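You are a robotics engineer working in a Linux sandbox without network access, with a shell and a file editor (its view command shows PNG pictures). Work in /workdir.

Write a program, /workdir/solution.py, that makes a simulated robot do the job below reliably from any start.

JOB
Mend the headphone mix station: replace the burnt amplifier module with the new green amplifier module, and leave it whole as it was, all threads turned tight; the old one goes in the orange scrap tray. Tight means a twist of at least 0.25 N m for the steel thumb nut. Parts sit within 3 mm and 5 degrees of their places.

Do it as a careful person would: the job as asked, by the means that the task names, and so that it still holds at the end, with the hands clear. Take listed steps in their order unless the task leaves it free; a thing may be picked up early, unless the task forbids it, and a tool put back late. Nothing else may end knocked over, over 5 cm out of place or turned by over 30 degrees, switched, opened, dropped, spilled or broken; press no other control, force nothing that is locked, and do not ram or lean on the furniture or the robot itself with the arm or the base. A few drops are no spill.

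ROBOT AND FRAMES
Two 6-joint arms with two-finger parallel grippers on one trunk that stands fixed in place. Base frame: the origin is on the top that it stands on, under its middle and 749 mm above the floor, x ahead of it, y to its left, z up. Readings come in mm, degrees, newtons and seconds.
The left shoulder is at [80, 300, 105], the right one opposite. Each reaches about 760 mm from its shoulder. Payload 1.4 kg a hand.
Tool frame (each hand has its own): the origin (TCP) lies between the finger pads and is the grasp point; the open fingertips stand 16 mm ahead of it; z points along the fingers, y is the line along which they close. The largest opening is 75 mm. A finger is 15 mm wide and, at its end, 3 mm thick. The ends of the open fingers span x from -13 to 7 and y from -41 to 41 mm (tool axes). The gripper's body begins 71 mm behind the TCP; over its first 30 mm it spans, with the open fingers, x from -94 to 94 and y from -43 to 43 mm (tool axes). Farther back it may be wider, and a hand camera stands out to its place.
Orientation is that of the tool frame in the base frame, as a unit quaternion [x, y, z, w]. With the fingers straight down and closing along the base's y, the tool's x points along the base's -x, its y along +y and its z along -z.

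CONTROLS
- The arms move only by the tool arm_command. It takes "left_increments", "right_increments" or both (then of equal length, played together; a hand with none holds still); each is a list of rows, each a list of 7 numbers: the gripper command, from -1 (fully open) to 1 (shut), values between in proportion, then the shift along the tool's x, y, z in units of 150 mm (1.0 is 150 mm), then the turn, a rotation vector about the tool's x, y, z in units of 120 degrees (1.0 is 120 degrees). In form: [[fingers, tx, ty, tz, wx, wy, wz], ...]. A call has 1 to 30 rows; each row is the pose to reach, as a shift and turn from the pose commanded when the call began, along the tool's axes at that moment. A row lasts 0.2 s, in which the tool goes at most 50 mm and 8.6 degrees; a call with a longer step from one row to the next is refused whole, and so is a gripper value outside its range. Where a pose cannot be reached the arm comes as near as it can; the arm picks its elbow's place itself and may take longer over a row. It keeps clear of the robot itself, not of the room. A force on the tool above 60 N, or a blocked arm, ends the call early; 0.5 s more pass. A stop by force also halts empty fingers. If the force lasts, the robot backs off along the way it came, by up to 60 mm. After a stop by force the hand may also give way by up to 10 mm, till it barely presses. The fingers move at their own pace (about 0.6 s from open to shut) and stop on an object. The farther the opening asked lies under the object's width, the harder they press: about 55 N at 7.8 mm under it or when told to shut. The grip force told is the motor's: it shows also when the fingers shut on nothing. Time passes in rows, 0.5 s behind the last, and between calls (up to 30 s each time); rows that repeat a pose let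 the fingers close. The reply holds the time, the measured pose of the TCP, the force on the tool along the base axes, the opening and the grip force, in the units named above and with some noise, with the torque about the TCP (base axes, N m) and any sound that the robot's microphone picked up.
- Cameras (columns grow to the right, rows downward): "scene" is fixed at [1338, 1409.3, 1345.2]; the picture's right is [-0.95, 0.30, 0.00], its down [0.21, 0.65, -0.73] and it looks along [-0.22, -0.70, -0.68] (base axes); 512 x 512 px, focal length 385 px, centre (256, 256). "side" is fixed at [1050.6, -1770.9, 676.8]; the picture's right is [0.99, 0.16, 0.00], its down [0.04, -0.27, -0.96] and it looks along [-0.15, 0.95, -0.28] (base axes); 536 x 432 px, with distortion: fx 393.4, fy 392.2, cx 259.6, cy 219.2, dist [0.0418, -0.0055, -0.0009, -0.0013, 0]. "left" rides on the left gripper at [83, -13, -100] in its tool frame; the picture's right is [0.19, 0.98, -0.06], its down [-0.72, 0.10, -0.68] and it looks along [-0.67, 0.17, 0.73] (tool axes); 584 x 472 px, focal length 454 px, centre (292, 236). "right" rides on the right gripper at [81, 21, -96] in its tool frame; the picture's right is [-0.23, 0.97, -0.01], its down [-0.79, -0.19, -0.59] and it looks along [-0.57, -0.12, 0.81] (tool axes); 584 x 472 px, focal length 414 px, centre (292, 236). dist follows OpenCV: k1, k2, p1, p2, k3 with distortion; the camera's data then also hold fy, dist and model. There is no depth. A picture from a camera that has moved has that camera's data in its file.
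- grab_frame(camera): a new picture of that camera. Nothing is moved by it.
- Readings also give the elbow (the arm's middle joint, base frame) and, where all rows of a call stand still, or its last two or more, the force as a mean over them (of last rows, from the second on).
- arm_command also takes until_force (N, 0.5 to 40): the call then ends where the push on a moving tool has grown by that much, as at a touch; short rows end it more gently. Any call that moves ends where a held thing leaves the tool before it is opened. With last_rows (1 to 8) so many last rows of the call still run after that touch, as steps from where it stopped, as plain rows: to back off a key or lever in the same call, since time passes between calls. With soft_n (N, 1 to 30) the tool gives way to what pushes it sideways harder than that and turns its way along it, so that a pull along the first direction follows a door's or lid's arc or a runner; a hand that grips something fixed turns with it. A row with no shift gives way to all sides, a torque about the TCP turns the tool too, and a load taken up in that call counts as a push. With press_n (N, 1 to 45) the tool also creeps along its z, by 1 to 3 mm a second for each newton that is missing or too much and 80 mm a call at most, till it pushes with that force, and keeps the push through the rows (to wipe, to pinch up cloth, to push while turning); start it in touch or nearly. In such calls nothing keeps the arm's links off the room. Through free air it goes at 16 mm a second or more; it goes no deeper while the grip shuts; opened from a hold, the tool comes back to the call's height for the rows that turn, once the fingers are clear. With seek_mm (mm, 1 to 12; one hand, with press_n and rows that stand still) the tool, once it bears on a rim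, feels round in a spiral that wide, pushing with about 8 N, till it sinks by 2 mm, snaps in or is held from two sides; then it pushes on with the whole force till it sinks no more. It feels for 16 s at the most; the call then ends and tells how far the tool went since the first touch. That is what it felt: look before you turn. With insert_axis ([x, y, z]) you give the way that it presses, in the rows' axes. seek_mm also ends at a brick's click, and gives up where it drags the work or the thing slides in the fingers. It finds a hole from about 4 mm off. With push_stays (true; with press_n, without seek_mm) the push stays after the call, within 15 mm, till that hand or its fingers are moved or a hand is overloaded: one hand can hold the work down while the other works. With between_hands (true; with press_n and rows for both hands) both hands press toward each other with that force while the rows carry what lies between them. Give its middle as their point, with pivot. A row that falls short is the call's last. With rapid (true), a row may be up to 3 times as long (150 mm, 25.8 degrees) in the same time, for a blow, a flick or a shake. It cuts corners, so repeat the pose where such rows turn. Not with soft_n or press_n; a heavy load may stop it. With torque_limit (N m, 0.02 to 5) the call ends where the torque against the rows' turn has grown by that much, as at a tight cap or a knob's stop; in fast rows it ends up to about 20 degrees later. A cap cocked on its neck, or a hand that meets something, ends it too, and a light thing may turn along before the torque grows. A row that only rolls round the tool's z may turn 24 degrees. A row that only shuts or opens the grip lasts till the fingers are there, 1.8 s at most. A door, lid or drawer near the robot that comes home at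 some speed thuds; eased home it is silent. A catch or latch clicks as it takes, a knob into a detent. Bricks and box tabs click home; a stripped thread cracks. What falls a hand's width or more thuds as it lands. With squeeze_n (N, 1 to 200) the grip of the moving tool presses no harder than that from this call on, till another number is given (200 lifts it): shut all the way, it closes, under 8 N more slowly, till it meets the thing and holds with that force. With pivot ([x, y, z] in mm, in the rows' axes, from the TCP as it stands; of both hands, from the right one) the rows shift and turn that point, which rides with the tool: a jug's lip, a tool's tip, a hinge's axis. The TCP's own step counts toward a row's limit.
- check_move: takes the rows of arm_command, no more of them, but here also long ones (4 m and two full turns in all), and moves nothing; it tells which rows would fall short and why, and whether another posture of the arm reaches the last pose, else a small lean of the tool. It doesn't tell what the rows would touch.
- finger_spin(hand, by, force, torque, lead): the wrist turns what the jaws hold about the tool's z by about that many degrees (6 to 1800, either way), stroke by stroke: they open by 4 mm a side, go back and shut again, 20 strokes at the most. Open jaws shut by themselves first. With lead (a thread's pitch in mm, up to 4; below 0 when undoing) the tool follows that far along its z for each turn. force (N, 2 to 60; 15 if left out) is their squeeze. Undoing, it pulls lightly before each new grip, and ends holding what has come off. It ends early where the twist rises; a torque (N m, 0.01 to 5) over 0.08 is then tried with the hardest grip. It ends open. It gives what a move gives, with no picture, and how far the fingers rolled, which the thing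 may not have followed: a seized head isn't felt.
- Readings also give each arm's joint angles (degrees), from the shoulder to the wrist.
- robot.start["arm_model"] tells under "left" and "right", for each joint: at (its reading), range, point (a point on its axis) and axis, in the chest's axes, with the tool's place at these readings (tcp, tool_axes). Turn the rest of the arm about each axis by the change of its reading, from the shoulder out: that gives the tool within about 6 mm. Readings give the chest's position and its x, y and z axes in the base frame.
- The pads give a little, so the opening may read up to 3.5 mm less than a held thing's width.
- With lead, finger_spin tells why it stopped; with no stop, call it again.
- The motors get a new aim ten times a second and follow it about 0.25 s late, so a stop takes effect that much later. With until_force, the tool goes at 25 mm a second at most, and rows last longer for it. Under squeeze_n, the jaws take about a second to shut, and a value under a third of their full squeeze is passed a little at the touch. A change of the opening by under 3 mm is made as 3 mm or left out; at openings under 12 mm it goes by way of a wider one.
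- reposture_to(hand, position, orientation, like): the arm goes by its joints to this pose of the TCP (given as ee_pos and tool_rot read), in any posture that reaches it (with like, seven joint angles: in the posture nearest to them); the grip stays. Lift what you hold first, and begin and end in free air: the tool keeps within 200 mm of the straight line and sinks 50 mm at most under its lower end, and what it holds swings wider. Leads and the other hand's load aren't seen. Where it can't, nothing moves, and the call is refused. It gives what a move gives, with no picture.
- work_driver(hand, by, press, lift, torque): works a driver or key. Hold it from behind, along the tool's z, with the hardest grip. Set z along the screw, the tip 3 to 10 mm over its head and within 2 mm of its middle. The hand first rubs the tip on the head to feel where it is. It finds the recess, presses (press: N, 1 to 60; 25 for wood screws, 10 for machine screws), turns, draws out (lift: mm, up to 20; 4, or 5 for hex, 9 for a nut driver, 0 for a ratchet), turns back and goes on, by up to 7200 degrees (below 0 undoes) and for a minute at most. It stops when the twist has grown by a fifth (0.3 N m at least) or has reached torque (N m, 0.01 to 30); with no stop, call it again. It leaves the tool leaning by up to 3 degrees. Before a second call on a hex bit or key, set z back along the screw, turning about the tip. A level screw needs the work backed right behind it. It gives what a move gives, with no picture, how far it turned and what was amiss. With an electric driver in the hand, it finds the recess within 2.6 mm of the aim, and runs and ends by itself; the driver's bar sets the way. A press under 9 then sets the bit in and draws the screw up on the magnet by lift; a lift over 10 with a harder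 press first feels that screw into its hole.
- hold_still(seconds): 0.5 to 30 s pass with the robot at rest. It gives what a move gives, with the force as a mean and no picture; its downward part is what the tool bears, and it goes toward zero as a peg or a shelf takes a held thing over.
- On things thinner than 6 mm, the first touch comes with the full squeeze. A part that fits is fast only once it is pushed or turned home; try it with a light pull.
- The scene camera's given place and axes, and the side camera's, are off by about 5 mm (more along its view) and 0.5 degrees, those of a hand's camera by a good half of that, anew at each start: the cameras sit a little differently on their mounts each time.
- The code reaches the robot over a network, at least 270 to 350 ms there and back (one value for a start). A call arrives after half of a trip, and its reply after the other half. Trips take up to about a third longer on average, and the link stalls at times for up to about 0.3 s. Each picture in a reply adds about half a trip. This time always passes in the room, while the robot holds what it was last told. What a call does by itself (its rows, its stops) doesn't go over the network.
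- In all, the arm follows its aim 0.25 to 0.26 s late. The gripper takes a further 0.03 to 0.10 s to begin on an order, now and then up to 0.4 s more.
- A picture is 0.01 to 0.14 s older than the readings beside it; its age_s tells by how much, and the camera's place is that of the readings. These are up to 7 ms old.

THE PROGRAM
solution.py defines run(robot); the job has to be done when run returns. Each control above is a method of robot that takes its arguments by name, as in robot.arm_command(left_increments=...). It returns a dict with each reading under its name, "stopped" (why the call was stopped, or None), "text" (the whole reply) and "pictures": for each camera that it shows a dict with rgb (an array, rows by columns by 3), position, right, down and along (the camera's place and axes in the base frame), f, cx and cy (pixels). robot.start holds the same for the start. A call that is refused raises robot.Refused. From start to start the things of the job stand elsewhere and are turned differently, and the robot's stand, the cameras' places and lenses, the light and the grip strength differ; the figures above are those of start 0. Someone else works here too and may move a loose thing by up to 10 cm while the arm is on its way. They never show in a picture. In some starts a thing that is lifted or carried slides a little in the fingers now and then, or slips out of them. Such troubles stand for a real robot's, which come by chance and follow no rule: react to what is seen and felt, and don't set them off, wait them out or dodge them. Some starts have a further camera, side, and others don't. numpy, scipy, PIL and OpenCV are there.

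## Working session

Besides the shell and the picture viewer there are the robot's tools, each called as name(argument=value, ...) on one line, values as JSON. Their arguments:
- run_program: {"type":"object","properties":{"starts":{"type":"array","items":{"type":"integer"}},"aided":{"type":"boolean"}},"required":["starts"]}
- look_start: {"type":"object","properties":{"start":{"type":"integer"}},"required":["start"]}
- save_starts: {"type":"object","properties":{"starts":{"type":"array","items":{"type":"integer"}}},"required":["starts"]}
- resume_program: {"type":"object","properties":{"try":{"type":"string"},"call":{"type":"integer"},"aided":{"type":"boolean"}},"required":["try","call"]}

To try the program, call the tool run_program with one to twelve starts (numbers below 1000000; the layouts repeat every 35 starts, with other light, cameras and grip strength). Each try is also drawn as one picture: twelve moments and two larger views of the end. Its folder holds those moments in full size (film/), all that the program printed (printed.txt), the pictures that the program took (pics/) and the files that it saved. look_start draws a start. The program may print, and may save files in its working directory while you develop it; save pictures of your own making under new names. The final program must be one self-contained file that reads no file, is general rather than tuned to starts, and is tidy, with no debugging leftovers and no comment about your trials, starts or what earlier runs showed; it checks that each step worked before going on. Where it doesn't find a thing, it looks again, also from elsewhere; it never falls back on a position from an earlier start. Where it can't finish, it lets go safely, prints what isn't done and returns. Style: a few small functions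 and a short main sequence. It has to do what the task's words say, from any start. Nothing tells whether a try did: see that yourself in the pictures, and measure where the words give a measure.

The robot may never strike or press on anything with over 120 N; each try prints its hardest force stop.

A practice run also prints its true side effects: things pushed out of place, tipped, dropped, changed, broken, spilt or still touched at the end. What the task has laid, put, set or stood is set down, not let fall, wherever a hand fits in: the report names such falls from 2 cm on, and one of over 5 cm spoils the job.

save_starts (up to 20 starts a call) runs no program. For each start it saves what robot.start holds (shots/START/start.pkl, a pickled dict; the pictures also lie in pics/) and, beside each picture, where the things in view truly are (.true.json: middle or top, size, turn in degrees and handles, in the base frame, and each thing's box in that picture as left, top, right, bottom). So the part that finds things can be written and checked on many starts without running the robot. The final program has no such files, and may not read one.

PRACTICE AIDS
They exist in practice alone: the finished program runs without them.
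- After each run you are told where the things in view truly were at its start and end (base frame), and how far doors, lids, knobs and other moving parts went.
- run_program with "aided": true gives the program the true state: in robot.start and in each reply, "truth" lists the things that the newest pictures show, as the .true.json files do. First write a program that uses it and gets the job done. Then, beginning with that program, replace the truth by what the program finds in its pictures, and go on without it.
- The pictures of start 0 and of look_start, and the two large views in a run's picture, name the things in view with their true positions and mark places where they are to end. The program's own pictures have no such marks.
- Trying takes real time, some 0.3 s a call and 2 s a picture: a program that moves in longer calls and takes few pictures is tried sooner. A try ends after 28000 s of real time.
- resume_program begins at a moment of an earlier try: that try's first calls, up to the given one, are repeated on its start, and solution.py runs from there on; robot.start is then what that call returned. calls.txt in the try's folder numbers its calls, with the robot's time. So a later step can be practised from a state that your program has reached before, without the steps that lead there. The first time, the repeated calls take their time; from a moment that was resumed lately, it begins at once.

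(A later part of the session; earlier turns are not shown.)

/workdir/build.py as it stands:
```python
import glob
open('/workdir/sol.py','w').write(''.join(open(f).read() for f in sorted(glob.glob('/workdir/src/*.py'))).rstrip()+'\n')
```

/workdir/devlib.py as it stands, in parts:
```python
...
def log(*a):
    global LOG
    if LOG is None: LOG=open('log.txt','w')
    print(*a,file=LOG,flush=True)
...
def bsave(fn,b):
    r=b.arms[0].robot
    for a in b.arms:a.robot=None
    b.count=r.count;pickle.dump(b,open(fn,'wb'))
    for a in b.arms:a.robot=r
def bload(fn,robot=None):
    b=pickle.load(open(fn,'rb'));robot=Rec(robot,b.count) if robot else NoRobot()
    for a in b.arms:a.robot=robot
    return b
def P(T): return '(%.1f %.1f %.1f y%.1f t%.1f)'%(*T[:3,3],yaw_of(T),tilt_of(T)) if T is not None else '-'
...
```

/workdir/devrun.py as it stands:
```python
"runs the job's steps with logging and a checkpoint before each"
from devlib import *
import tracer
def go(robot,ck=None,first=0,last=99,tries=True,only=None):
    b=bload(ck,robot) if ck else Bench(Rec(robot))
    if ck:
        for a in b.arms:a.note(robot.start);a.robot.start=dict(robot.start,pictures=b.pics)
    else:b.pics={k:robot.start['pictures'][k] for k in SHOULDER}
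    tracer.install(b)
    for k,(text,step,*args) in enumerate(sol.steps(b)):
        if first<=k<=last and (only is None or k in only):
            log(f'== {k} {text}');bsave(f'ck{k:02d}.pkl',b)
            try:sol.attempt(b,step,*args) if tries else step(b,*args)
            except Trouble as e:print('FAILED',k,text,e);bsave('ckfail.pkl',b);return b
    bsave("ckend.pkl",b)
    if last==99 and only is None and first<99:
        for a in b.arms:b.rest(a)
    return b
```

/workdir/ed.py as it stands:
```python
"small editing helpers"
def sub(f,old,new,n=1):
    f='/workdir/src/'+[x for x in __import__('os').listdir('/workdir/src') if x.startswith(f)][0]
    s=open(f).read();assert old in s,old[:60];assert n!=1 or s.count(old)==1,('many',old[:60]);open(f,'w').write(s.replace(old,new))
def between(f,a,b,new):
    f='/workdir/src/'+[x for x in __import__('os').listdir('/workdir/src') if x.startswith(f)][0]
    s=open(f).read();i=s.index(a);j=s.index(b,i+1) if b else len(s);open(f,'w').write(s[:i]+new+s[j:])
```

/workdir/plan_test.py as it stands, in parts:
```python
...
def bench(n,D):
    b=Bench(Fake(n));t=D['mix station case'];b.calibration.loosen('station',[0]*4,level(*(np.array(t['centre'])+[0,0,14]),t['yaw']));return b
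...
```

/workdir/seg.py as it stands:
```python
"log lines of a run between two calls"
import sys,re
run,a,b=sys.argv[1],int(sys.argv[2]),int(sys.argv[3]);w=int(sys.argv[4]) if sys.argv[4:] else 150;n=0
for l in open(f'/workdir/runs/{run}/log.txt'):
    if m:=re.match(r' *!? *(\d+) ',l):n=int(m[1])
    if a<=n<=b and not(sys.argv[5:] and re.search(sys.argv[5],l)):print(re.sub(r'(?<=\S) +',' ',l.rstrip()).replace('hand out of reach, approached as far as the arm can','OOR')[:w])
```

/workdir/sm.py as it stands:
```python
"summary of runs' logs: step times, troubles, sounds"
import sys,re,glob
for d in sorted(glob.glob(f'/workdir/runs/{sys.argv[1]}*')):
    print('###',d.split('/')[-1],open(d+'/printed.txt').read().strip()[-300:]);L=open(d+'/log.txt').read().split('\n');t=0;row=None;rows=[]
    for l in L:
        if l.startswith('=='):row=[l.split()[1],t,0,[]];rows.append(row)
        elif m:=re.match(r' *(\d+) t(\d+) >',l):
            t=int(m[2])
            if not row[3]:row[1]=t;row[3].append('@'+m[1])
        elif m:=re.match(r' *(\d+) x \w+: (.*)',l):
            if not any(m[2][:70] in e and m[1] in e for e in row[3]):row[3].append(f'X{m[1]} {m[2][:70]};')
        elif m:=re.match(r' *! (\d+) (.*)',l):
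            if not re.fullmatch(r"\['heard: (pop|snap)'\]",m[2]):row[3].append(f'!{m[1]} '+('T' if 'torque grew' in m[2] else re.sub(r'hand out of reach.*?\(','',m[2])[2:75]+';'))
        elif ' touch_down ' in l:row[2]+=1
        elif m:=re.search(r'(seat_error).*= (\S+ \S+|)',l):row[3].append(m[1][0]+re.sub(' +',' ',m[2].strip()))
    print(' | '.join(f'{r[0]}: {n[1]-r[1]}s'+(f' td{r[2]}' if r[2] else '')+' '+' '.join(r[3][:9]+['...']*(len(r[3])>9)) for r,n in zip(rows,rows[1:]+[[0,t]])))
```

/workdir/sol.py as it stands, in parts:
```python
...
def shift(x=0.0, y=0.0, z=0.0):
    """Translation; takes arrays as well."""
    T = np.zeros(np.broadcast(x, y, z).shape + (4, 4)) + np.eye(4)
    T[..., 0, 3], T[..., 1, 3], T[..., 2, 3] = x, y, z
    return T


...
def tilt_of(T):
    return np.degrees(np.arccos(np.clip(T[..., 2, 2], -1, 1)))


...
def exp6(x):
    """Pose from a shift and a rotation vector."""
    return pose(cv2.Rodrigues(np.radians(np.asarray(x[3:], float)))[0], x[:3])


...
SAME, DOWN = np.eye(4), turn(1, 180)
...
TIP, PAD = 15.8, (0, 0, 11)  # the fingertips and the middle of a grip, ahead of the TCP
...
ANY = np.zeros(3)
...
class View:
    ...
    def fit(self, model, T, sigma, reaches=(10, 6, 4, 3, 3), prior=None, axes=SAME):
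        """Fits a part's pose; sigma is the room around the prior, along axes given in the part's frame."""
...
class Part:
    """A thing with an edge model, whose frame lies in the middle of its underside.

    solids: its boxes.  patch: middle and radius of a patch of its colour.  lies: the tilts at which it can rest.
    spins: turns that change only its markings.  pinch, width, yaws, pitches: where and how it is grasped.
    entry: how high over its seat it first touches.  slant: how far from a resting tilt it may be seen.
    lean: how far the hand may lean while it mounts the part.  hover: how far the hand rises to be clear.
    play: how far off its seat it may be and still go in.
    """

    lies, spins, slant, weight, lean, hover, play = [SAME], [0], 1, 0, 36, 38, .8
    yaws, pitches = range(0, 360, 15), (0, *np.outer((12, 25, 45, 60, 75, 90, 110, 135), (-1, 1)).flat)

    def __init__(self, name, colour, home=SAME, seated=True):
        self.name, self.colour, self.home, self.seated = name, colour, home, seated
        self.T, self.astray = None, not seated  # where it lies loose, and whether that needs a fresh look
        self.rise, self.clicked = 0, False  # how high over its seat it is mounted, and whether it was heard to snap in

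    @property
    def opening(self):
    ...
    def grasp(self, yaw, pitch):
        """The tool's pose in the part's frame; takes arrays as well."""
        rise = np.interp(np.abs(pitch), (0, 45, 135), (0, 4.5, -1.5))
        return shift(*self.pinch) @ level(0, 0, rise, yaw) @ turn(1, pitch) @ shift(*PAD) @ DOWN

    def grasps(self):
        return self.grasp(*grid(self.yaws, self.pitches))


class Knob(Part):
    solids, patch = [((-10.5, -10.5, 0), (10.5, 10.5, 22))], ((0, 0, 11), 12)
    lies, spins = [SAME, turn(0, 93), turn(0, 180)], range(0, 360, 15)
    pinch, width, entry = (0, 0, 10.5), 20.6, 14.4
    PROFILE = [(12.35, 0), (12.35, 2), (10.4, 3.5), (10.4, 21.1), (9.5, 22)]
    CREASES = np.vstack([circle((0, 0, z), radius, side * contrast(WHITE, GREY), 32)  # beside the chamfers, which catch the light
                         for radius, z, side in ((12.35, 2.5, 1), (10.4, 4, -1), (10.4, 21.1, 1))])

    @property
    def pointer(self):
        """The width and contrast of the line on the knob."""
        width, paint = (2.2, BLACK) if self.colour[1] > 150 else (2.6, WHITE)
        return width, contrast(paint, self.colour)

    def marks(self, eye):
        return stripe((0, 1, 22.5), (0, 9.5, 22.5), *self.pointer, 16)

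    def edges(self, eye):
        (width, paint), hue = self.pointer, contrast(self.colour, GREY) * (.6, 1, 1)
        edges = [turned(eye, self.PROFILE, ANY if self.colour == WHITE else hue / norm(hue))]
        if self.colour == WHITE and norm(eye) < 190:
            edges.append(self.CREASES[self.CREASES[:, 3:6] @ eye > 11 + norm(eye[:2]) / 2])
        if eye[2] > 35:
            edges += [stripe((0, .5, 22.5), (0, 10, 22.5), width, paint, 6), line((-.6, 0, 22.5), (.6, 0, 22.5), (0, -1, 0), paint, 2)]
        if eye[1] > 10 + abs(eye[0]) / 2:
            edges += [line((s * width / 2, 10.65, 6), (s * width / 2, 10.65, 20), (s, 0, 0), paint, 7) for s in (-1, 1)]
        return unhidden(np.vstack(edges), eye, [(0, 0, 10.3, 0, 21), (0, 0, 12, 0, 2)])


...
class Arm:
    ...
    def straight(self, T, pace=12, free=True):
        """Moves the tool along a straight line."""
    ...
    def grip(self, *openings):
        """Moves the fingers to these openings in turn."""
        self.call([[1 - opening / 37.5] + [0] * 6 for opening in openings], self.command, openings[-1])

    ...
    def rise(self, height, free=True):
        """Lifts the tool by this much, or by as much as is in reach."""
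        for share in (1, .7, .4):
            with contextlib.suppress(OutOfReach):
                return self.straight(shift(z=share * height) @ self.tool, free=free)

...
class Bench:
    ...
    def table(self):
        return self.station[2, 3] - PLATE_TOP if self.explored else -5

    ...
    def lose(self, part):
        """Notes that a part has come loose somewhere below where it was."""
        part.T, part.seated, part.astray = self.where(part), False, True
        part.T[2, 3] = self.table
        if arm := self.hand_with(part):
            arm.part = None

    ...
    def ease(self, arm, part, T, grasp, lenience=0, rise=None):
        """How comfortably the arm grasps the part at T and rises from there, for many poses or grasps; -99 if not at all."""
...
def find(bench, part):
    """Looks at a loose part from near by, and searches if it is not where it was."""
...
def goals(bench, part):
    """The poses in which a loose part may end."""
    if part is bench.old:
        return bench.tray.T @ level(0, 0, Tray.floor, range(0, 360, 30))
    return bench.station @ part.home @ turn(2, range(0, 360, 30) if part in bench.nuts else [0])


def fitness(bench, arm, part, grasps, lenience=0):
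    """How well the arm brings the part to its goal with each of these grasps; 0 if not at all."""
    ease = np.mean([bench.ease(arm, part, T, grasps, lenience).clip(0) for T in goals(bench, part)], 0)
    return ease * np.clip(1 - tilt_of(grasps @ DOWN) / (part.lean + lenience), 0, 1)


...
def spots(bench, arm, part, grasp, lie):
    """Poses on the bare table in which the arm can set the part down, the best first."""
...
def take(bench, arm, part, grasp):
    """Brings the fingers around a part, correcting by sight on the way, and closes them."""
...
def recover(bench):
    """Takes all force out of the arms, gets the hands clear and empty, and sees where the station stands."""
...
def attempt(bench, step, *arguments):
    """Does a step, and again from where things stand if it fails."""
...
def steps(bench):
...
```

```bash
cd /workdir && python - <<'E'
from ed import *
sub('c','''(0, *np.outer((12, 25, 45, 60, 75, 90, 110, 135), (-1, 1)).flat)''','''(0, *np.outer((12, 25, 42, 46, 60, 75, 90, 110, 135, 150), (-1, 1)).flat)
    rises = {0: 0, 45: 4.5, 135: -1.5, 150: -3}''')
sub('c','''np.interp(np.abs(pitch), (0, 45, 135), (0, 4.5, -1.5))''','''np.interp(np.abs(pitch), *zip(*self.rises.items()))''')
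sub('c','''    pinch, width, entry = (0, 0, 10.5), 20.6, 14.4
''','''    pinch, width, entry, rises = (0, 0, 10.5), 20.6, 14.4, {0: 0, 35: 3.5, 46: 9.5, 60: 5, 150: -3}
''')
sub('c','''    entry: how high over its seat it first touches.''','''    rises: how much higher on it the fingers grasp at a pitch, so that a leaning hand stays clear of the table.
    entry: how high over its seat it first touches.''')
sub('h','''    ease = np.mean([bench.ease(arm, part, T, grasps, lenience).clip(0) for T in goals(bench, part)], 0)
    return ease * np.clip(1 - tilt_of(grasps @ DOWN) / (part.lean + lenience), 0, 1)
''','''    fit = np.clip(1 - tilt_of(grasps @ DOWN) / (part.lean + lenience), 0, 1)
    if fit.any():
        fit[fit > 0] *= np.mean([bench.ease(arm, part, T, grasps[fit > 0], lenience).clip(0) for T in goals(bench, part)], 0)
    return fit
''')
E
python build.py
export OMP_NUM_THREADS=1; (timeout 570 python mc.py 0 > /tmp/mc1.txt 2>&1 &) ; timeout 570 python mc.py 1 > /tmp/mc2.txt 2>&1; sleep 25; cat /tmp/mc1.txt; echo; cat /tmp/mc2.txt
```

```text
053_start46 m 180 (147.1 -465.9 20.1 y0.0 t180.0) [ 0. -0. -1.] 90 0s
053_start50 k 93 (62.3 22.9 10.0 y-144.8 t93.0) [-0.48  0.88 -0.05] 90 0s
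053_start78 k 180 (221.1 -110.4 19.7 y0.0 t180.0) [-0.  0. -1.] 8 13s

052_start41 k 93 (61.9 215.9 9.3 y113.0 t93.0) [-0.99 -0.15 -0.05] 90 0s
053_start45 n 90 (83.0 13.2 13.2 y38.8 t90.0) [-0.35  0.94  0.  ] 90 0s
053_start51 m 90 (323.9 293.9 14.6 y-69.0 t90.0) [ 0.36 -0.93  0.  ] 90 0s
('m', 180) [(3, 8)]
('m', 90) [(2, 2), (3, 5), (90, 1)]
('k', 93) [(2, 1), (3, 12), (90, 1)]
('k', 180) [(3, 4), (4, 3)]
('n', 48) [(1, 5), (2, 2)]
('n', 90) [(2, 1), (3, 5), (90, 1)]
('n', 180) [(3, 5), (4, 2)]
192.13946413993835
```

```bash
cd /workdir && cat > exp_tip.py <<'E'
from devrun import *
def tip(b,part,pitch):
    if part.astray:sol.find(b,part)
    G=[part.grasp(y,p) for y in part.yaws for p in(-pitch,pitch)]
    opts=sorted([(e,k,a.side) for a in b.arms for k,e in enumerate(b.ease(a,part,part.T,np.array(G))) if e>0],reverse=True)
    for e,k,s in opts:
        arm=next(a for a in b.arms if a.side==s)
        for t in (90,-90):
            if len(S:=spots(b,arm,part,G[k],exp6(np.r_[ANY,t*G[k][:3,1]]))):
                sol.take(b,arm,part,G[k]);arm.rise(part.hover,free=False)
                b.go(arm,shift(z=part.hover)@S[0]@G[k]);arm.straight(shift(z=7)@S[0]@G[k],free=False)
                arm.grip(45);b.lose(part);arm.rise(40);log('TIPPED',part.name,P(S[0]));return
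    log('NO TIP',part.name)
def more(b,first,last):
    for k,(text,step,*args) in enumerate(sol.steps(b)):
        if first<=k<=last:
            log(f'== {k} {text}');bsave(f'ck{k:02d}.pkl',b)
            try:sol.attempt(b,step,*args)
            except Trouble as e:print('FAILED',k,text,e);bsave(f'ckfail{k}.pkl',b)
def trial(robot):
    b=go(robot,'/workdir/runs/053_start47/ck10.pkl',10,11)
    for part,pitch in((b.knobs[1],46),(b.knobs[4],46),(b.knobs[2],46),(b.nuts[0],42),(b.nuts[1],42)):
        try:tip(b,part,pitch)
        except Trouble as e:log('tip failed',e);sol.recover(b)
    more(b,12,18)
E
cat > solution.py <<'E'
import sys;sys.path.insert(0,'/workdir')
from exp_tip import *
def run(robot):trial(robot)
E
python -c "
from devlib import *
print(bload('runs/053_start47/ck10.pkl').count)"; sed -n '618,623p' runs/053_start47/calls.txt | cut -c1-120
```

```text
620
618 1092.0 s check_move
619 1094.1 s arm_command
620 1094.5 s grab_frame
621 1095.7 s arm_command
622 1096.8 s arm_command
623 1097.8 s arm_command
```

resume_program(try="053_start47", call=620)

```text
start 47: the program ran to its end; ended at 2317 s after 723 calls; force stops 0; side effects: none; picture: runs/055_start47/film.png
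truly, at the start (base frame, mm): mix station case middle [353.0, 22.0, 25.0], turned 75.0 degrees; mix station faceplate middle [353.0, 22.0, 47.0], turned 75.0 degrees; green amplifier module middle [458.0, 238.0, 11.0], turned -167.0 degrees; steel thumb nut middle [297.0, -52.0, 46.0], turned 75.0 degrees; steel thumb nut middle [343.0, 114.0, 46.0], turned 75.0 degrees; red level knob middle [362.0, -68.0, 51.0], turned 75.0 degrees; yellow level knob middle [373.0, -27.0, 51.0], turned 75.0 degrees; green level knob middle [384.0, 13.0, 51.0], turned 75.0 degrees; blue level knob middle [395.0, 54.0, 51.0], turned 75.0 degrees; white level knob middle [406.0, 94.0, 51.0], turned 75.0 degrees; orange scrap tray top [277.0, 242.0, 9.0], turned 82.0 degrees; grey spares board middle [323.0, 243.0, 4.0], turned 82.0 degrees; orange scrap tray middle [277.0, 242.0, 16.0], turned 82.0 degrees; blue album cassette middle [298.0, -295.0, -267.0], turned -180.0 degrees; blue album cassette middle [298.0, -251.0, -267.0], turned 179.0 degrees; blue album cassette middle [297.0, -339.0, -267.0], turned 178.0 degrees
truly, at the end (base frame, mm): mix station case middle [352.0, 21.0, 25.0], turned 74.0 degrees; mix station faceplate middle [351.0, 20.0, 47.0], turned 74.0 degrees; green amplifier module middle [329.0, 27.0, 21.0], turned 74.0 degrees; steel thumb nut middle [295.0, -52.0, 46.0], turned -149.0 degrees; steel thumb nut middle [343.0, 113.0, 46.0], turned 102.0 degrees; red level knob middle [359.0, -69.0, 51.0], turned 74.0 degrees; yellow level knob middle [371.0, -29.0, 51.0], turned 76.0 degrees; green level knob middle [382.0, 12.0, 51.0], turned 73.0 degrees; blue level knob middle [394.0, 52.0, 51.0], turned 74.0 degrees; white level knob middle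 [406.0, 92.0, 51.0], turned 74.0 degrees; burnt amplifier module middle [278.0, 242.0, 21.0], turned -98.0 degrees; orange scrap tray top [278.0, 243.0, 9.0], turned 82.0 degrees; grey spares board middle [323.0, 243.0, 4.0], turned 82.0 degrees; orange scrap tray middle [278.0, 243.0, 16.0], turned 82.0 degrees; pink polishing cloth middle [125.0, -587.0, 14.0], its own corners [[133.0, -699.0, -3.0], [118.0, -605.0, -3.0], [36.0, -528.0, -3.0], [223.0, -574.0, -3.0]], 32% lying open; walnut record brush middle [344.0, 96.0, -286.0], turned 85.0 degrees
```

```bash
cd /workdir; python sm.py 055; grep -n -E "TIP|tip failed|^==|> take|> park|> find " runs/055_start47/log.txt | cut -c1-130
```

```text
### 055_start47 
10: 1239s td1 @620 s0.65 0.10 | 11: 141s td1 @724 | 12: 248s td1 @816 !939 T s-0.21 0.45 | 13: 253s td1 @947 !1051 T s1.08 10.84 | 14: 50s td1 @1059 s-0.55 0.75 | 15: 55s td1 @1095 s-0.05 1.88 | 16: 223s td1 @1139 X1151 the green knob is not where it was; X1174 the green knob is not where it was; s-0.11 -0.92 | 17: 68s td1 @1260 s0.34 -0.12 | 18: 35s td1 @1312 s0.44 0.19
1:== 10 plug in the new module
7:   620 t0 > take  left new module (9.5 -0.0 25.5 y180.0 t120.0)
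17:  636 t1115 > park  left
28:   646 t1131 > take  left new module (7.4 0.0 28.9 y0.0 t138.0)
38:  664 t1156 > park  left
47:   676 t1174 > take  left new module (0.0 0.0 27.5 y0.0 t180.0)
91:== 11 put the faceplate back
96:   724 t1239 > take  right faceplate (-2.3 26.0 20.0 y0.0 t168.0)
118:NO TIP yellow knob
119:NO TIP white knob
120:767 t1299 > take  right green knob (-0.0 -7.9 27.6 y-90.0 t134.0)
126:TIPPED green knob (324.8 -500.0 8.1 y-19.6 t90.0)
127:792 t1342 > take  right left thumb nut (3.7 6.4 21.9 y60.0 t138.0)
133:TIPPED left thumb nut (261.9 -152.7 14.0 y46.8 t90.0)
134:NO TIP right thumb nut
135:== 12 screw the left thumb nut tight
140:    816 t1380 > find  left thumb nut
158:    822 t1392 > take  right left thumb nut (1.9 7.1 21.9 y75.0 t138.0)
168:   835 t1410 > park  right
178:    847 t1427 > take  right left thumb nut (0.0 0.0 20.5 y0.0 t180.0)
240:  920 t1583 > take  right left thumb nut (0.0 -0.0 20.5 y-56.0 t180.0)
253:== 13 screw the right thumb nut tight
259:    947 t1628 > take  left right thumb nut (0.0 0.0 20.5 y0.0 t180.0)
323:  1025 t1806 > take  left right thumb nut (0.0 -0.0 20.5 y-8.2 t180.0)
342:== 14 put the red knob back
347:   1059 t1881 > take  right red knob (0.0 0.0 21.5 y0.0 t180.0)
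380:== 15 put the yellow knob back
385:   1095 t1931 > take  right yellow knob (0.0 0.0 21.5 y0.0 t180.0)
432:== 16 put the green knob back
436:   1139 t1986 > find  green knob
454:   1147 t2004 > take  right green knob (0.0 7.4 26.0 y90.0 t138.0)
468:   1160 t2033 > find  green knob
486:   1170 t2057 > take  right green knob (2.0 7.6 27.6 y75.0 t134.0)
500:   1183 t2085 > find  green knob
518:   1191 t2104 > take  right green knob (-0.0 -7.9 27.6 y-90.0 t134.0)
528:  1207 t2128 > park  right
538:   1219 t2147 > take  right green knob (0.0 0.0 21.5 y0.0 t180.0)
570:== 17 put the blue knob back
575:   1260 t2209 > take  left blue knob (0.0 2.3 22.5 y-90.0 t168.0)
619:== 18 put the white knob back
624:   1312 t2277 > take  left white knob (0.0 0.0 21.5 y0.0 t180.0)
```

```bash
cd /workdir && python seg.py 055_start47 1139 1207 170 "track.*= (None|M0.[0-4])" | grep -v "^ *[0-9]* x \(fetch\|pick_up\|push_home\)" | grep -E "confirm|locate|detect_near| x |check_hand"; cat src/g_seeing.py
```

```text
     1144 detect_near green knob (325.3 -502.7 -2.4 y-19.5 t89.6) = M0.97/62 (328.4 -500.7 9.7 y158.7 t91.8)
     1147 detect_near green knob (325.3 -502.7 -2.4 y-19.5 t89.6) = M0.86/62 (327.1 -502.4 8.4 y-11.9 t87.5)
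    1147 confirm green knob (325.3 -502.7 -2.4 y-19.5 t89.6) = True cpu6
     1151 detect_near green knob (328.4 -500.6 9.9 y159.1 t89.9) = M0.00/0 -
    1151 locate green knob = True (327.2 -501.5 12.8 y-22.7 t91.0)
    1151 x take: the green knob is not where it was
     1165 detect_near green knob (327.2 -501.5 12.8 y-22.7 t91.0) = M0.79/59 (329.8 -502.6 9.2 y-22.9 t90.3)
     1170 detect_near green knob (327.2 -501.5 12.8 y-22.7 t91.0) = M0.91/67 (327.6 -500.8 12.7 y167.0 t97.8)
    1170 confirm green knob (327.2 -501.5 12.8 y-22.7 t91.0) = True cpu6
     1174 detect_near green knob (327.6 -500.8 12.7 y167.1 t97.8) = M0.00/0 -
    1174 locate green knob = True (327.5 -499.3 12.0 y-21.6 t91.4)
    1174 x take: the green knob is not where it was
     1188 detect_near green knob (327.5 -499.3 12.0 y-21.6 t91.4) = M0.81/60 (326.8 -500.0 13.2 y155.9 t97.5)
     1191 detect_near green knob (327.5 -499.3 12.0 y-21.6 t91.4) = M0.86/62 (330.3 -505.1 11.8 y-14.9 t90.0)
    1191 confirm green knob (327.5 -499.3 12.0 y-21.6 t91.4) = True cpu6
     1195 detect_near green knob (330.0 -504.8 12.6 y-18.4 t91.4) = M0.00/0 -
    1195 locate green knob = True (325.7 -500.6 11.7 y-23.0 t89.9)
     1199 detect_near green knob (325.7 -500.6 11.7 y-23.0 t89.9) = M0.00/0 -
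    1199 locate green knob = True (327.5 -499.4 12.8 y-22.3 t92.3)
    1204 check_hand right = M0.72/29 (328.6 -500.4 13.0 y-25.8 t92.1) [ 0.03 -8.64 28.11 36.23 34.24 -82.58] w19.9
   1207 check_hand right = M0.78/31 (329.2 -501.0 50.3 y-25.9 t92.0) [ 0.03 -8.64 28.11 36.23 34.24 -82.58] w19.9
# ------------------------------------------------------------------ finding things

WITHIN_REACH = np.array([(x, y, 0) for x in range(-80, 520, 40) for y in range(-660, 661, 40)
                         if (x > 100 or abs(y) > 420) and np.hypot(x - 60, abs(y) - 300) < (540 if abs(y) < 420 else 390)])
STATION_HEIGHTS = PLATE_TOP + np.arange(-40, 41, 20)  # as an arm sees them before it is calibrated


def best_of(matches):
    return max(matches, key=lambda match: match.worth, default=Match(None))


def best_slide(view, part, guesses, reach):
    return max((view.slide(part.edges, T, reach) for T in guesses), key=lambda found: found[0])[1]


def viewpoint(bench, arm, points, wanted, distance, others, visited=()):
    """A new posture, clear of the other arm's, from which the camera shows much that is wanted, and how well it shows each point."""
    q = bench.random.uniform((-130, -45, 35, 0, -55, -110), (130, 60, 160, 82, 55, 110), (30000, 6))
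    tools = bench.calibration.tool(arm.side, q)
    cameras = tools @ arm.mount
    ok = (cameras[:, 2, 2] < -.62) & (cameras[:, 2, 3] < 1.25 * distance) & (arm.slack(q) > 4)
    ok &= tools[:, 2, 3] > 55 + np.where(on_chart(bench.leeway, tools[:, :3, 3]) > 55, bench.table, CLUTTER)
    ok = np.flatnonzero(ok & (gap_to_boxes(tools[:, None, :3, 3], 55, bench.boxes()) > 0))[:3000]
    q, cameras = q[ok], cameras[ok]
    rays = np.float32(points) - np.float32(cameras[:, None, :3, 3])
    view = arm.view(arm.robot.start["pictures"][arm.side])
    room = cv2.distanceTransform(np.pad(1 - view.covered[1:-1, 1:-1], 1), cv2.DIST_L2, 3)
    in_view = np.clip(sample(room, view.pixel(rays @ np.float32(cameras[:, :3, :3]))) / 30 - .5, 0, 1)
    shown = in_view * (rays[..., 2] < -.6 * norm(rays)) * np.minimum(distance / norm(rays), 1) ** 4
    merit = shown @ wanted / (1 + np.abs(q - arm.q).max(1) / 400)
    for camera in visited:
        merit *= np.clip(norm((cameras - camera)[:, :3, 3]) / 80, .3, 1)
    for batch in np.array_split(np.argsort(-merit), 50):
        for k in batch[np.min([bench.gap(arm, q[batch], other=other) for other in others], 0) > 35]:
            return merit[k], arm, q[k], shown[k]
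    return 0, arm, arm.q, 0


def look_around(bench, points, count, distance, arms=(), wanted=1.0):
    """Takes pictures, each from where it shows most of the points that are still unseen."""
    wanted, visited = wanted * np.ones(len(points)), []
    for _ in range(count):
        options = [viewpoint(bench, arm, points, wanted, distance, [REST[arm.other.side]], visited) for arm in arms or bench.arms]
        _, arm, q, shown = max(options, key=lambda option: option[0])
        wanted *= 1 - .85 * shown
        with contextlib.suppress(OutOfReach):
            bench.rest(arm.other)
            bench.travel(arm, q)
        visited.append(bench.calibration.tool(arm.side, q) @ arm.mount)
        yield arm, arm.look()


def on_seat(bench, part, T):
    off = apply(inv(bench.station @ part.home), T[:3, 3])
    return norm(off[:2]) < 5 and abs(off[2]) < part.entry + 3 and tilt_of(T) < 12


def can_rest(bench, part, T):
    """Whether a small part can lie like that: on something, and not within anything."""
    middle = apply(T, part.patch[0])
    on_case = np.all(np.abs(apply(inv(bench.station), middle)[:2]) < (110, 65))
    free = gap_to_boxes(middle[None], 5, bench.boxes(part)) > 0 or on_seat(bench, part, T)
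    return free and -3 < middle[2] - bench.table < 38 + PLATE_TOP * on_case


def refit(bench, view, part, T, spins=(0,)):
    """Fits a loose part near T, trying it spun about its own axis; a small part has to show its colour, too."""
    sigma = [10, 10, 10, part.slant, part.slant, 10] if tilt_of(T) < 10 else [10] * 6
    match = view.fit(part.edges, T, sigma, (8, 5, 4, 3, 3))
    match = best_of([match] + [view.fit(part.edges, match.T @ turn(2, spin), sigma, (4, 3, 3)) for spin in spins])
    middle, radius = part.patch
    painted = view.share_painted(apply(match.T, middle + grid(*[(-.45, 0, .45)] * 3).T * radius), part.colour)
    return match if part not in bench.small or painted > .4 and can_rest(bench, part, match.T) else Match(T)


def detect(bench, view, part, heights, region=True):
    """The best match for a part that lies at one of these heights over the table, in a region of the chart."""
    (middle, radius), matches = part.patch, []
    for height in heights:
        for place in view.patches(part.colour, radius, bench.table + height + middle[2], 1 + 3 // len(heights), region):
            reach = .8 * radius * view.f / norm(place - view.camera[:3, 3]) + 6
            for lie in part.lies:
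                guesses = level(*place, np.arange(0, 360, 10)) @ lie @ inv(shift(*middle))
                matches.append(refit(bench, view, part, best_slide(view, part, guesses, reach)))
    matches.sort(key=lambda match: match.worth)
    return best_of(refit(bench, view, part, match.T, part.spins) for match in matches[-5:])


def track(bench, view, part, T):
    """The best match for a part that lies much as at T."""
    guesses = [shift(*k * (view.camera - T)[:3, 3]) @ T for k in (0, -.08, .08)]
    return best_of(refit(bench, view, part, view.slide(part.edges, guess, 45)[1], part.spins) for guess in guesses)


def detect_near(bench, view, part, T):
    """The best match for a part that lies near T, on whichever face."""
    if part is bench.plate:
        return track(bench, view, part, best_slide(view, part, T @ level(*grid(*[range(-90, 91, 30)] * 2, [0], range(-8, 9, 4))), 45))
    middle = apply(T, part.patch[0])
    return detect(bench, view, part, [middle[2] - part.patch[0][2] - bench.table], norm((CHART - middle)[..., :2]) < 30)


def as_expected(view, match, T):
    """Whether a match, though perhaps faint, shows a part just where it should be."""
    return match.share > .45 and match.count > 20 and norm(np.subtract(*view.project([match.T[:3, 3], T[:3, 3]]))) < 15


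def locate(bench, view, part):
    """Refines the pose of a loose part; tells whether it is still about where it was."""
    match = track(bench, view, part, part.T)
    if match.share < .8 or tilt_of(match.T) > 30:
        fresh = detect_near(bench, view, part, part.T)
        match = fresh if fresh.worth > max(match.worth + .6, 1.3) else match
    if seen := match.worth > 1.3 or as_expected(view, match, part.T):
        part.T = match.T
    return seen


def agree(bench, part, a, b):
    """Whether two matches are good, and show the same."""
    near = norm(apply(a.T, part.patch[0]) - apply(b.T, part.patch[0])) < 6 + .4 * part.patch[1] and tilt_of(inv(a.T) @ b.T) < 20
    return near and min(a.worth, b.worth) > 1.1 and a.share + b.share > 1.5 - .025 * bench.caution


def confirm(bench, part, T):
    """Tells whether two close looks from different sides show a loose part near T, and notes how it lies."""
    views, guesses = [], []
    for _, view in look_around(bench, apply(T, part.corners), 4, 190):
        views.append(view)
        guesses += [match.T for match in (track(bench, view, part, T), detect_near(bench, view, part, T)) if match.worth > 1.1]
        pairs = [pair for guess in guesses for pair in itertools.combinations([track(bench, view, part, guess) for view in views], 2)
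                 if agree(bench, part, *pair)]
        if pairs:
            part.T, part.astray = best_of(max(pairs, key=lambda pair: pair[0].worth + pair[1].worth)).T, False
            bench.admit(part, 90 + 1.3 * part.patch[1])
        if pairs or len(guesses) < 2 * len(views) - 3:
            break
    return bool(pairs)


def search(bench, part, around, views=()):
    """Searches these pictures for a loose part, and then new ones, first around a place and then farther off."""
    points = WITHIN_REACH + (0, 0, bench.table)
    further = look_around(bench, points, 16, 330, wanted=.01 + np.exp(-norm((points - around[:3, 3])[:, :2]) / 70))
    levels = [(4, room_in(~bench.top) < 80), (PLATE_TOP + BOARD * (not bench.plate.seated), bench.footprint(bench.case))]
    matches, wrong = [], []
    for count, batch in enumerate(itertools.chain([views], ([view] for _, view in further))):
        matches += [detect(bench, view, part, [height], region) for view in batch for height, region in levels]
        match = best_of(match for match in matches if match.worth > max(2.5 - .2 * count, 1.2)
                        and all(norm((match.T - other.T)[:3, 3]) > 25 or match.worth > other.worth + .3 for other in wrong))
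        if match.T is not None:
            if confirm(bench, part, match.T):
                return
            wrong.append(match)
    raise Trouble(f"the {part.name} is nowhere to be seen")


def find(bench, part):
    """Looks at a loose part from near by, and searches if it is not where it was."""
    if not confirm(bench, part, part.T):
        search(bench, part, part.T)
    if part in bench.small and on_seat(bench, part, part.T):
        part.seated, part.rise = True, max((part.T - bench.station @ part.home)[2, 3] - 1, 0)
        raise Trouble(f"the {part.name} is on its seat")


def sight(bench, arm, view):
    """Finds the station in a picture, which refines its pose and the arm's calibration; gives the match or None."""
    top = bench.plate if bench.plate.seated else bench.case
    for reach, depths, rolls in ((21, [0], [0]), (120, (-15, 0, 15), (-5, 0, 5)), (0, [], [])):
        if reach:
            T = best_slide(view, top, view.camera @ level(0, 0, *grid(depths, rolls)) @ inv(view.camera) @ bench.station, reach)
        elif (T := detect(bench, view, top, STATION_HEIGHTS).T) is None:
            break
        match = view.fit(top.edges, T, [10, 10, 10, 5, 5, 5], (12, 8, 6, 4, 3, 3))
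        if match.share > .55 and match.count > 60 or 0 < reach < 30 and match.worth > 1.1:
            bench.calibration.update(arm.side, arm.q, match)
            return match


def check_hand(arm, view, fresh=False):
    """Sees how the held part sits in the fingers, and assumes no more slip than the picture calls for."""
    if not arm.holds:
        raise Trouble(f"the {arm.part.name} is not in the fingers")
    expected, (depths, angles) = arm.tool @ inv(arm.grasp), grid((-6, 0, 6, 12), range(-16, 17, 8))
    slid = best_slide(view, arm.part, arm.tool @ shift(z=depths) @ turn(1, angles) @ inv(arm.grasp), 30)
    options = [(expected, [.01] * 6), (expected, [1.5, 1, .8, 1.5, 1.5, 3]), (slid, [9, 3, 9, 6, 12, 18])][fresh:]
    matches = [view.fit(arm.part.edges, T, sigma, (6, 4, 3, 3), expected, arm.grasp) for T, sigma in options]
    match = next(match for match in matches if match.share >= max(other.share for other in matches) - .07)
    if match.worth > 1:
        arm.grasp = inv(match.T) @ arm.tool
    view.cover(apply(arm.tool @ inv(arm.grasp), arm.part.corners))
    return match


def seat_error(view, part, seat):
    """How high over its seat a part is seen and how far turned, and the weights of these two; None if it is not seen."""
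    match = best_of(view.fit(part.edges, T, [.4, .4, 9, .3, .3, 20], (5, 4, 3, 3), seat)
                    for T in seat @ level(0, 0, *grid(np.arange(0, part.entry, 2), (-10, 0, 10))))
    if match.worth > 1 or as_expected(view, match, seat):
        marks = view.fit(part.marks, match.T, [1, 1, .01, .01, .01, 10], (4, 3, 3))
        return [(match.T - seat)[2, 3], yaw_of(inv(seat) @ marks.T)], [1 / match.covariance[2, 2], 1 / marks.covariance[5, 5]]


def sits_right(bench, arm, part, high, turned_by=180):
    """Tells whether a mounted part is within these limits of its place; in doubt it looks from several sides."""
    sightings = []
    for _, view in itertools.chain([(arm, arm.look())], look_around(bench, apply(bench.where(part), part.corners), 3, 190, [arm])):
        if (station := sight(bench, arm, view)) and (error := seat_error(view, part, station.T @ part.home)):
            sightings.append(error)
            errors, weights = zip(*sightings)
            rise, spin = np.average(errors, 0, weights)
            if rise < high and abs(spin) < turned_by:
                return True
    if not sightings:
        bench.lose(part)
        raise Trouble(f"the {part.name} is not in its place")
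    return False


def find_station(bench):
    """Looks from several sides until the station is seen."""
    points = WITHIN_REACH + (0, 0, bench.table + PLATE_TOP)
    wanted = np.exp(-norm(points - bench.station[:3, 3]) / 50)
    if not any(sight(bench, arm, view) for arm, view in look_around(bench, points, 8, 300, wanted=wanted)):
        raise Trouble("the station is nowhere to be seen")


def chart_table(bench, arm, views):
    """Notes where the pictures of one camera show the bare, green table."""
    colours, seen = map(np.array, zip(*[view.chart(bench.table) for view in views]))
    hues = colours[..., 1:]
    near = seen & (norm(CHART - bench.station[:3, 3]) < 320)
    arm.table_hue = np.median(hues[near & (hues[..., 0] < np.median(hues[near][:, 0]))], 0)
    bare = np.uint8(seen & (CHART[..., 0] < bench.front) & (norm((hues - arm.table_hue) * (1, .6)) < .13))
    bench.bare |= np.any([cv2.morphologyEx(mask, cv2.MORPH_OPEN, np.ones((5, 5))) for mask in bare], 0)
    bench.top = cv2.morphologyEx(np.uint8(bench.bare), cv2.MORPH_CLOSE, np.ones((91, 91)), borderValue=0) + bench.bare > 0


def survey(bench):
    """Finds the station, calibrates both arms on it, and finds the tray, the new module and the bare table."""
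    shots, match = {arm: [(arm.q, arm.look())] for arm in bench.arms}, Match(None)
    for count, (arm, view) in enumerate(look_around(bench, WITHIN_REACH, 24, 480)):
        shots[arm].append((arm.q, view))
        if match.worth < 4:
            match = best_of([match, detect(bench, view, bench.plate, STATION_HEIGHTS)])
        if count > 9 and match.worth > 1:
            break
    else:
        raise Trouble("the station is nowhere to be seen")
    bench.calibration.restart_station(match.T)
    for arm in bench.arms:
        arm.find_camera([view for _, view in shots[arm]])
    for distance, wanted in ((330, 1), (200, 3)):
        for arm in bench.arms:
            views = look_around(bench, apply(bench.station, grid(range(-90, 91, 30), (-40, 0, 40), [0]).T), wanted + 4, distance, [arm])
            if len(list(itertools.islice((view for _, view in views if sight(bench, arm, view)), wanted))) < wanted:
                raise Trouble(f"the {arm.side} camera does not find the station")
        bench.explored = True
        bench.admit(bench.case, 190)
    for arm in bench.arms:
        for q, view in shots[arm]:
            view.camera = bench.calibration.tool(arm.side, q) @ arm.mount
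        chart_table(bench, arm, [view for _, view in shots[arm]])
    views = [view for arm in bench.arms for _, view in shots[arm]]
    search(bench, bench.tray, bench.station, views)
    search(bench, bench.new, bench.tray.T, views)
```

```bash
cd /workdir && python seg.py 053_start45 529 635 150 "track|sight|check_hand|detect" | head -60; echo; python seg.py 053_start78 594 726 170 "track|detect|check_hand|sight" | head -40; grep -n "mean(" src/[abd]*.py
```

```text
  529 locate faceplate = True (310.4 -376.9 2.5 y-61.5 t0.3)
== 9 put the burnt module in the scrap tray
529 t1002 > scrap burnt module
 529 t1002 > pull_off burnt module
  529 plan_hold burnt module = left (0.0 3.6 28.8 y90.0 t161.1) (-54.1 6.9 -15.8 y-7.4 t150.7) 17.62 cpu8
  529 t1002 > take left burnt module (0.0 3.6 28.8 y90.0 t161.1)
  550 push right 26 [ 78.49 0.94 131.52 33.18 26.49 -9.6 ] 0 0 15.80 = F[ 1. 0.6 23.7] w0.0 (-55.1 2.2 -24.4 y148.4 t27.8)
  551 push left -7 [-55.8 42.89 69.49 64.79 21. -84. ] = F[-2.2 -0.7 -7. ] w28.9 seat[-0.87 3.06 2.45 -1.11 -0.21 0.79]
  552 push left -10 [-55.8 42.89 69.49 64.79 21. -84. ] = F[-1.7 -1.9 -9.8] w28.9 seat[-0.58 3.34 3.13 -1.18 -0.37 0.78]
  553 push left -13 [-55.8 42.89 69.49 64.79 21. -84. ] = F[ 0.3 -4.6 -12.1] w28.9 seat[-0.67 3.7 3.83 -1.18 -0.4 0.82]
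  554 push left -16 [-55.8 42.89 69.49 64.79 21. -84. ] = F[ -3.2 -1.8 -17. ] w28.9 seat[-0.85 4.01 4.15 -1.16 -0.38 0.86]
  555 push left -19 [-55.8 42.89 69.49 64.79 21. -84. ] = F[ -2.9 -2.3 -15.5] w28.9 seat[-0.94 4.12 6.35 -1.37 -0.4 0.96]
   ! 556 ['heard: pop']
  556 push left -22 [-55.8 42.89 69.49 64.79 21. -84. ] = F[ 0.4 -1.8 -0.9] w28.9 seat[ 2.41 -2.16 78.52 -5.78 -6.39 1.66]
  559 push right 0 [ 78.49 0.94 131.52 33.18 26.49 -9.6 ] 0 0 15.80 = F[-1.5 -4.1 -0.7] w0.0 (-53.5 9.0 -16.6 y147.9 t29.9)
 562 t1058 > fetch burnt module
  562 t1058 > pick_up burnt module
  562 pick_up burnt module = left
  562 t1058 > park left
   562 plan_spot left burnt module (-0.1 2.1 29.3 y87.4 t162.1) = (289.9 95.5 -2.1 y-66.0 t0.0) 282.38
   569 t1074 > set_down left (289.9 95.5 -2.1 y-66.0 t0.0)
    571 t1077 > let_go left
    576 locate burnt module = True (287.7 93.6 0.9 y-65.9 t1.3)
  576 t1082 > pick_up burnt module
   576 plan_pick burnt module = right (-0.0 -2.3 28.5 y90.0 t168.0)
   576 t1082 > take right burnt module (-0.0 -2.3 28.5 y90.0 t168.0)
    582 locate burnt module = False (287.7 93.6 0.9 y-65.9 t1.3)
    582 x take: the burnt module is not where it was
   582 x pick_up: the burnt module is not where it was
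  582 x fetch: the burnt module is not where it was
 582 x scrap: the burnt module is not where it was
582 t1094 > recover
 586 t1099 > find_station
589 t1104 > scrap burnt module
 589 t1104 > fetch burnt module
  589 t1104 > pick_up burnt module
   589 t1104 > find burnt module
    595 confirm burnt module (287.7 93.6 0.9 y-65.9 t1.3) = False
    595 t1113 > search burnt module (287.7 93.6 0.9 y-65.9 t1.3)
     606 confirm burnt module (248.8 136.5 30.6 y-119.3 t177.9) = True
   606 plan_pick burnt module = right (0.0 2.3 28.5 y-90.0 t168.0)
   606 t1134 > take right burnt module (0.0 2.3 28.5 y-90.0 t168.0)
    612 locate burnt module = True (245.8 138.4 1.6 y-155.2 t0.5)
    616 locate burnt module = True (246.3 138.4 2.2 y-155.9 t1.2)
  621 pick_up burnt module = right cpu5
 621 fetch burnt module = right cpu5
 626 locate scrap tray = True (206.9 -559.3 9.7 y3.3 t1.0)
 628 locate scrap tray = True (207.4 -558.6 9.1 y3.4 t0.8)
 628 t1173 > set_down right (206.9 -559.3 13.7 y3.3 t1.0)
  630 t1176 > let_go right
  635 locate burnt module = True (207.4 -557.8 15.0 y3.2 t1.0)
== 10 plug in the new module
635 t1181 > push_home new module
 635 t1181 > fetch new module
  635 t1181 > pick_up new module
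   635 plan_pick new module = right (0.0 0.0 27.5 y0.0 t180.0)
   635 t1181 > take right new module (0.0 0.0 27.5 y0.0 t180.0)

   594 confirm burnt module (273.5 221.2 12.5 y160.5 t11.3) = True
== 10 plug in the new module
594 t1034 > push_home new module
 594 t1034 > fetch new module
  594 t1034 > pick_up new module
   594 plan_pick new module = left (0.0 0.0 27.5 y0.0 t180.0)
   594 t1034 > take left new module (0.0 0.0 27.5 y0.0 t180.0)
    598 locate new module = True (435.6 215.1 7.9 y57.5 t1.0)
    602 locate new module = True (435.6 215.4 7.9 y57.1 t1.3)
  609 pick_up new module = left
 609 fetch new module = left
 609 t1050 > enter left 22 34
   616 trim left (264.2 -19.7 15.9 y111.8 t0.0) 0.24 = True [-1.32 -0.85 5.14 -0.14 1.02 -0.16]
   617 trim left (264.3 -19.7 15.9 y111.8 t0.0) 0.26 = False [-1.16 -0.22 5.23 -0.11 0.99 -0.23]
  618 touch_down left 0 <function seat_in_view at 0x7f = (264.3 -19.7 10.9 y111.8 t0.0) F[-2.4 4.3 3.1] w29.0 seat[ 0.16 0.19 6.51 0.09 0.1 -0.1 ]
  619 push left 22 [-58.07 35.43 77.56 67.4 -1.08 11.58] = F[ 0.3 0.7 26.7] w29.0 seat[ 1.44 1.86 2.05 0.34 -0.33 -0.13]
  620 push left 0 [-58.07 35.43 77.56 67.4 -1.08 11.58] = F[ 0.5 -2. 6.6] w29.0 seat[ 0.1 0.56 4.8 0.05 0.23 -0.07]
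  621 learn_from_miss left =
   628 trim left (264.4 -19.7 15.8 y111.8 t0.0) 0.24 = True [-1.4 -0.87 5.08 -0.23 0.92 0.12]
   629 trim left (264.5 -19.7 15.8 y111.8 t0.0) 0.26 = False [-0.85 -0.4 5.19 -0.17 0.82 0.15]
  630 touch_down left 1 <function seat_in_view at 0x7f = (264.5 -19.7 10.8 y111.8 t0.0) F[-1. 1.4 2.6] w29.0 seat[-0.08 -0.34 5.57 0.13 0.18 0.37]
  631 push left 22 [-57.82 35.44 77.45 67.42 -1.1 11.29] = F[ 0.8 -0.3 25.5] w29.0 seat[0.48 1.66 2.8 0.45 0.14 0.35]
  632 push left 0 [-57.82 35.44 77.45 67.42 -1.1 11.29] = F[-0.8 0.9 3.3] w29.0 seat[ 0.22 -0.14 4.93 0.2 0.26 0.38]
  633 learn_from_miss left =
   638 trim left (264.9 -19.5 15.8 y111.8 t0.0) 0.24 = True [-1.56 -0.31 3.76 -0.06 0.59 0.24]
   640 trim left (264.9 -19.5 15.8 y111.8 t0.0) 0.26 = True [-1.4 -0.63 4.25 -0.07 0.61 0.25]
   642 trim left (264.9 -19.4 15.8 y111.8 t0.0) 0.28 = True [0.71 0.15 2.72 0.06 0.15 0.2 ]
   644 trim left (264.9 -19.3 15.8 y111.9 t0.0) 0.30 = True [-1.48 -0.1 2.8 -0.07 0.55 0.11]
   645 trim left (265.0 -19.4 15.8 y111.9 t0.0) 0.32 = False [-0.83 0.01 2.77 -0.04 0.44 0.13]
  646 touch_down left 2 <function seat_in_view at 0x7f = (265.0 -19.4 10.8 y111.9 t0.0) F[-2. 2.6 1.7] w29.0 seat[-0.58 0.23 6.24 0.14 0.05 0.21]
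  647 push left 22 [-57.8 35.63 77.14 67.67 -1.11 11.29] = F[ 0. -0.6 26.4] w29.0 seat[ 0.43 2.53 2.31 0.49 -0.31 0.15]
  648 push left 0 [-57.8 35.63 77.14 67.67 -1.11 11.29] = F[-2.8 3.8 3.4] w29.0 seat[-0.03 0.27 4.74 0.15 -0.07 0.33]
  649 learn_from_miss left =
   656 trim left (263.9 -19.5 15.7 y111.9 t0.0) 0.26 = True [-1.83 -1.02 4.85 -0.15 1.03 0.19]
   658 trim left (263.9 -19.4 15.7 y111.9 t0.0) 0.28 = True [-1.12 -1.34 5.11 -0.12 0.92 0.16]
   660 trim left (263.9 -19.3 15.7 y111.9 t0.0) 0.30 = True [-1.36 -0.69 5.04 -0.08 0.92 0.12]
   662 trim left (264.0 -19.3 15.7 y111.9 t0.0) 0.32 = True [-0.85 0.2 4.96 0.35 0.83 0.23]
   664 trim left (263.9 -19.5 15.7 y111.9 t0.0) 0.34 = True [-2.12 -0.98 5.68 -0.14 1.07 0.3 ]
   666 trim left (264.0 -19.4 15.7 y111.9 t0.0) 0.36 = True [-1.32 -0.21 5.75 0.22 0.95 0.44]
   667 trim left (264.0 -19.3 15.7 y111.9 t0.0) 0.38 = False [-1.79 0.11 5.75 0.18 1.01 0.34]
src/b_vision.py:171:        score = np.tanh(2 * np.sort(around, 0)[:4].mean(0)) * likeness(colours, colour) * seen * region
src/b_vision.py:232:        return Match(self.camera @ C, good.mean(), good.sum(), np.linalg.inv(information))
```

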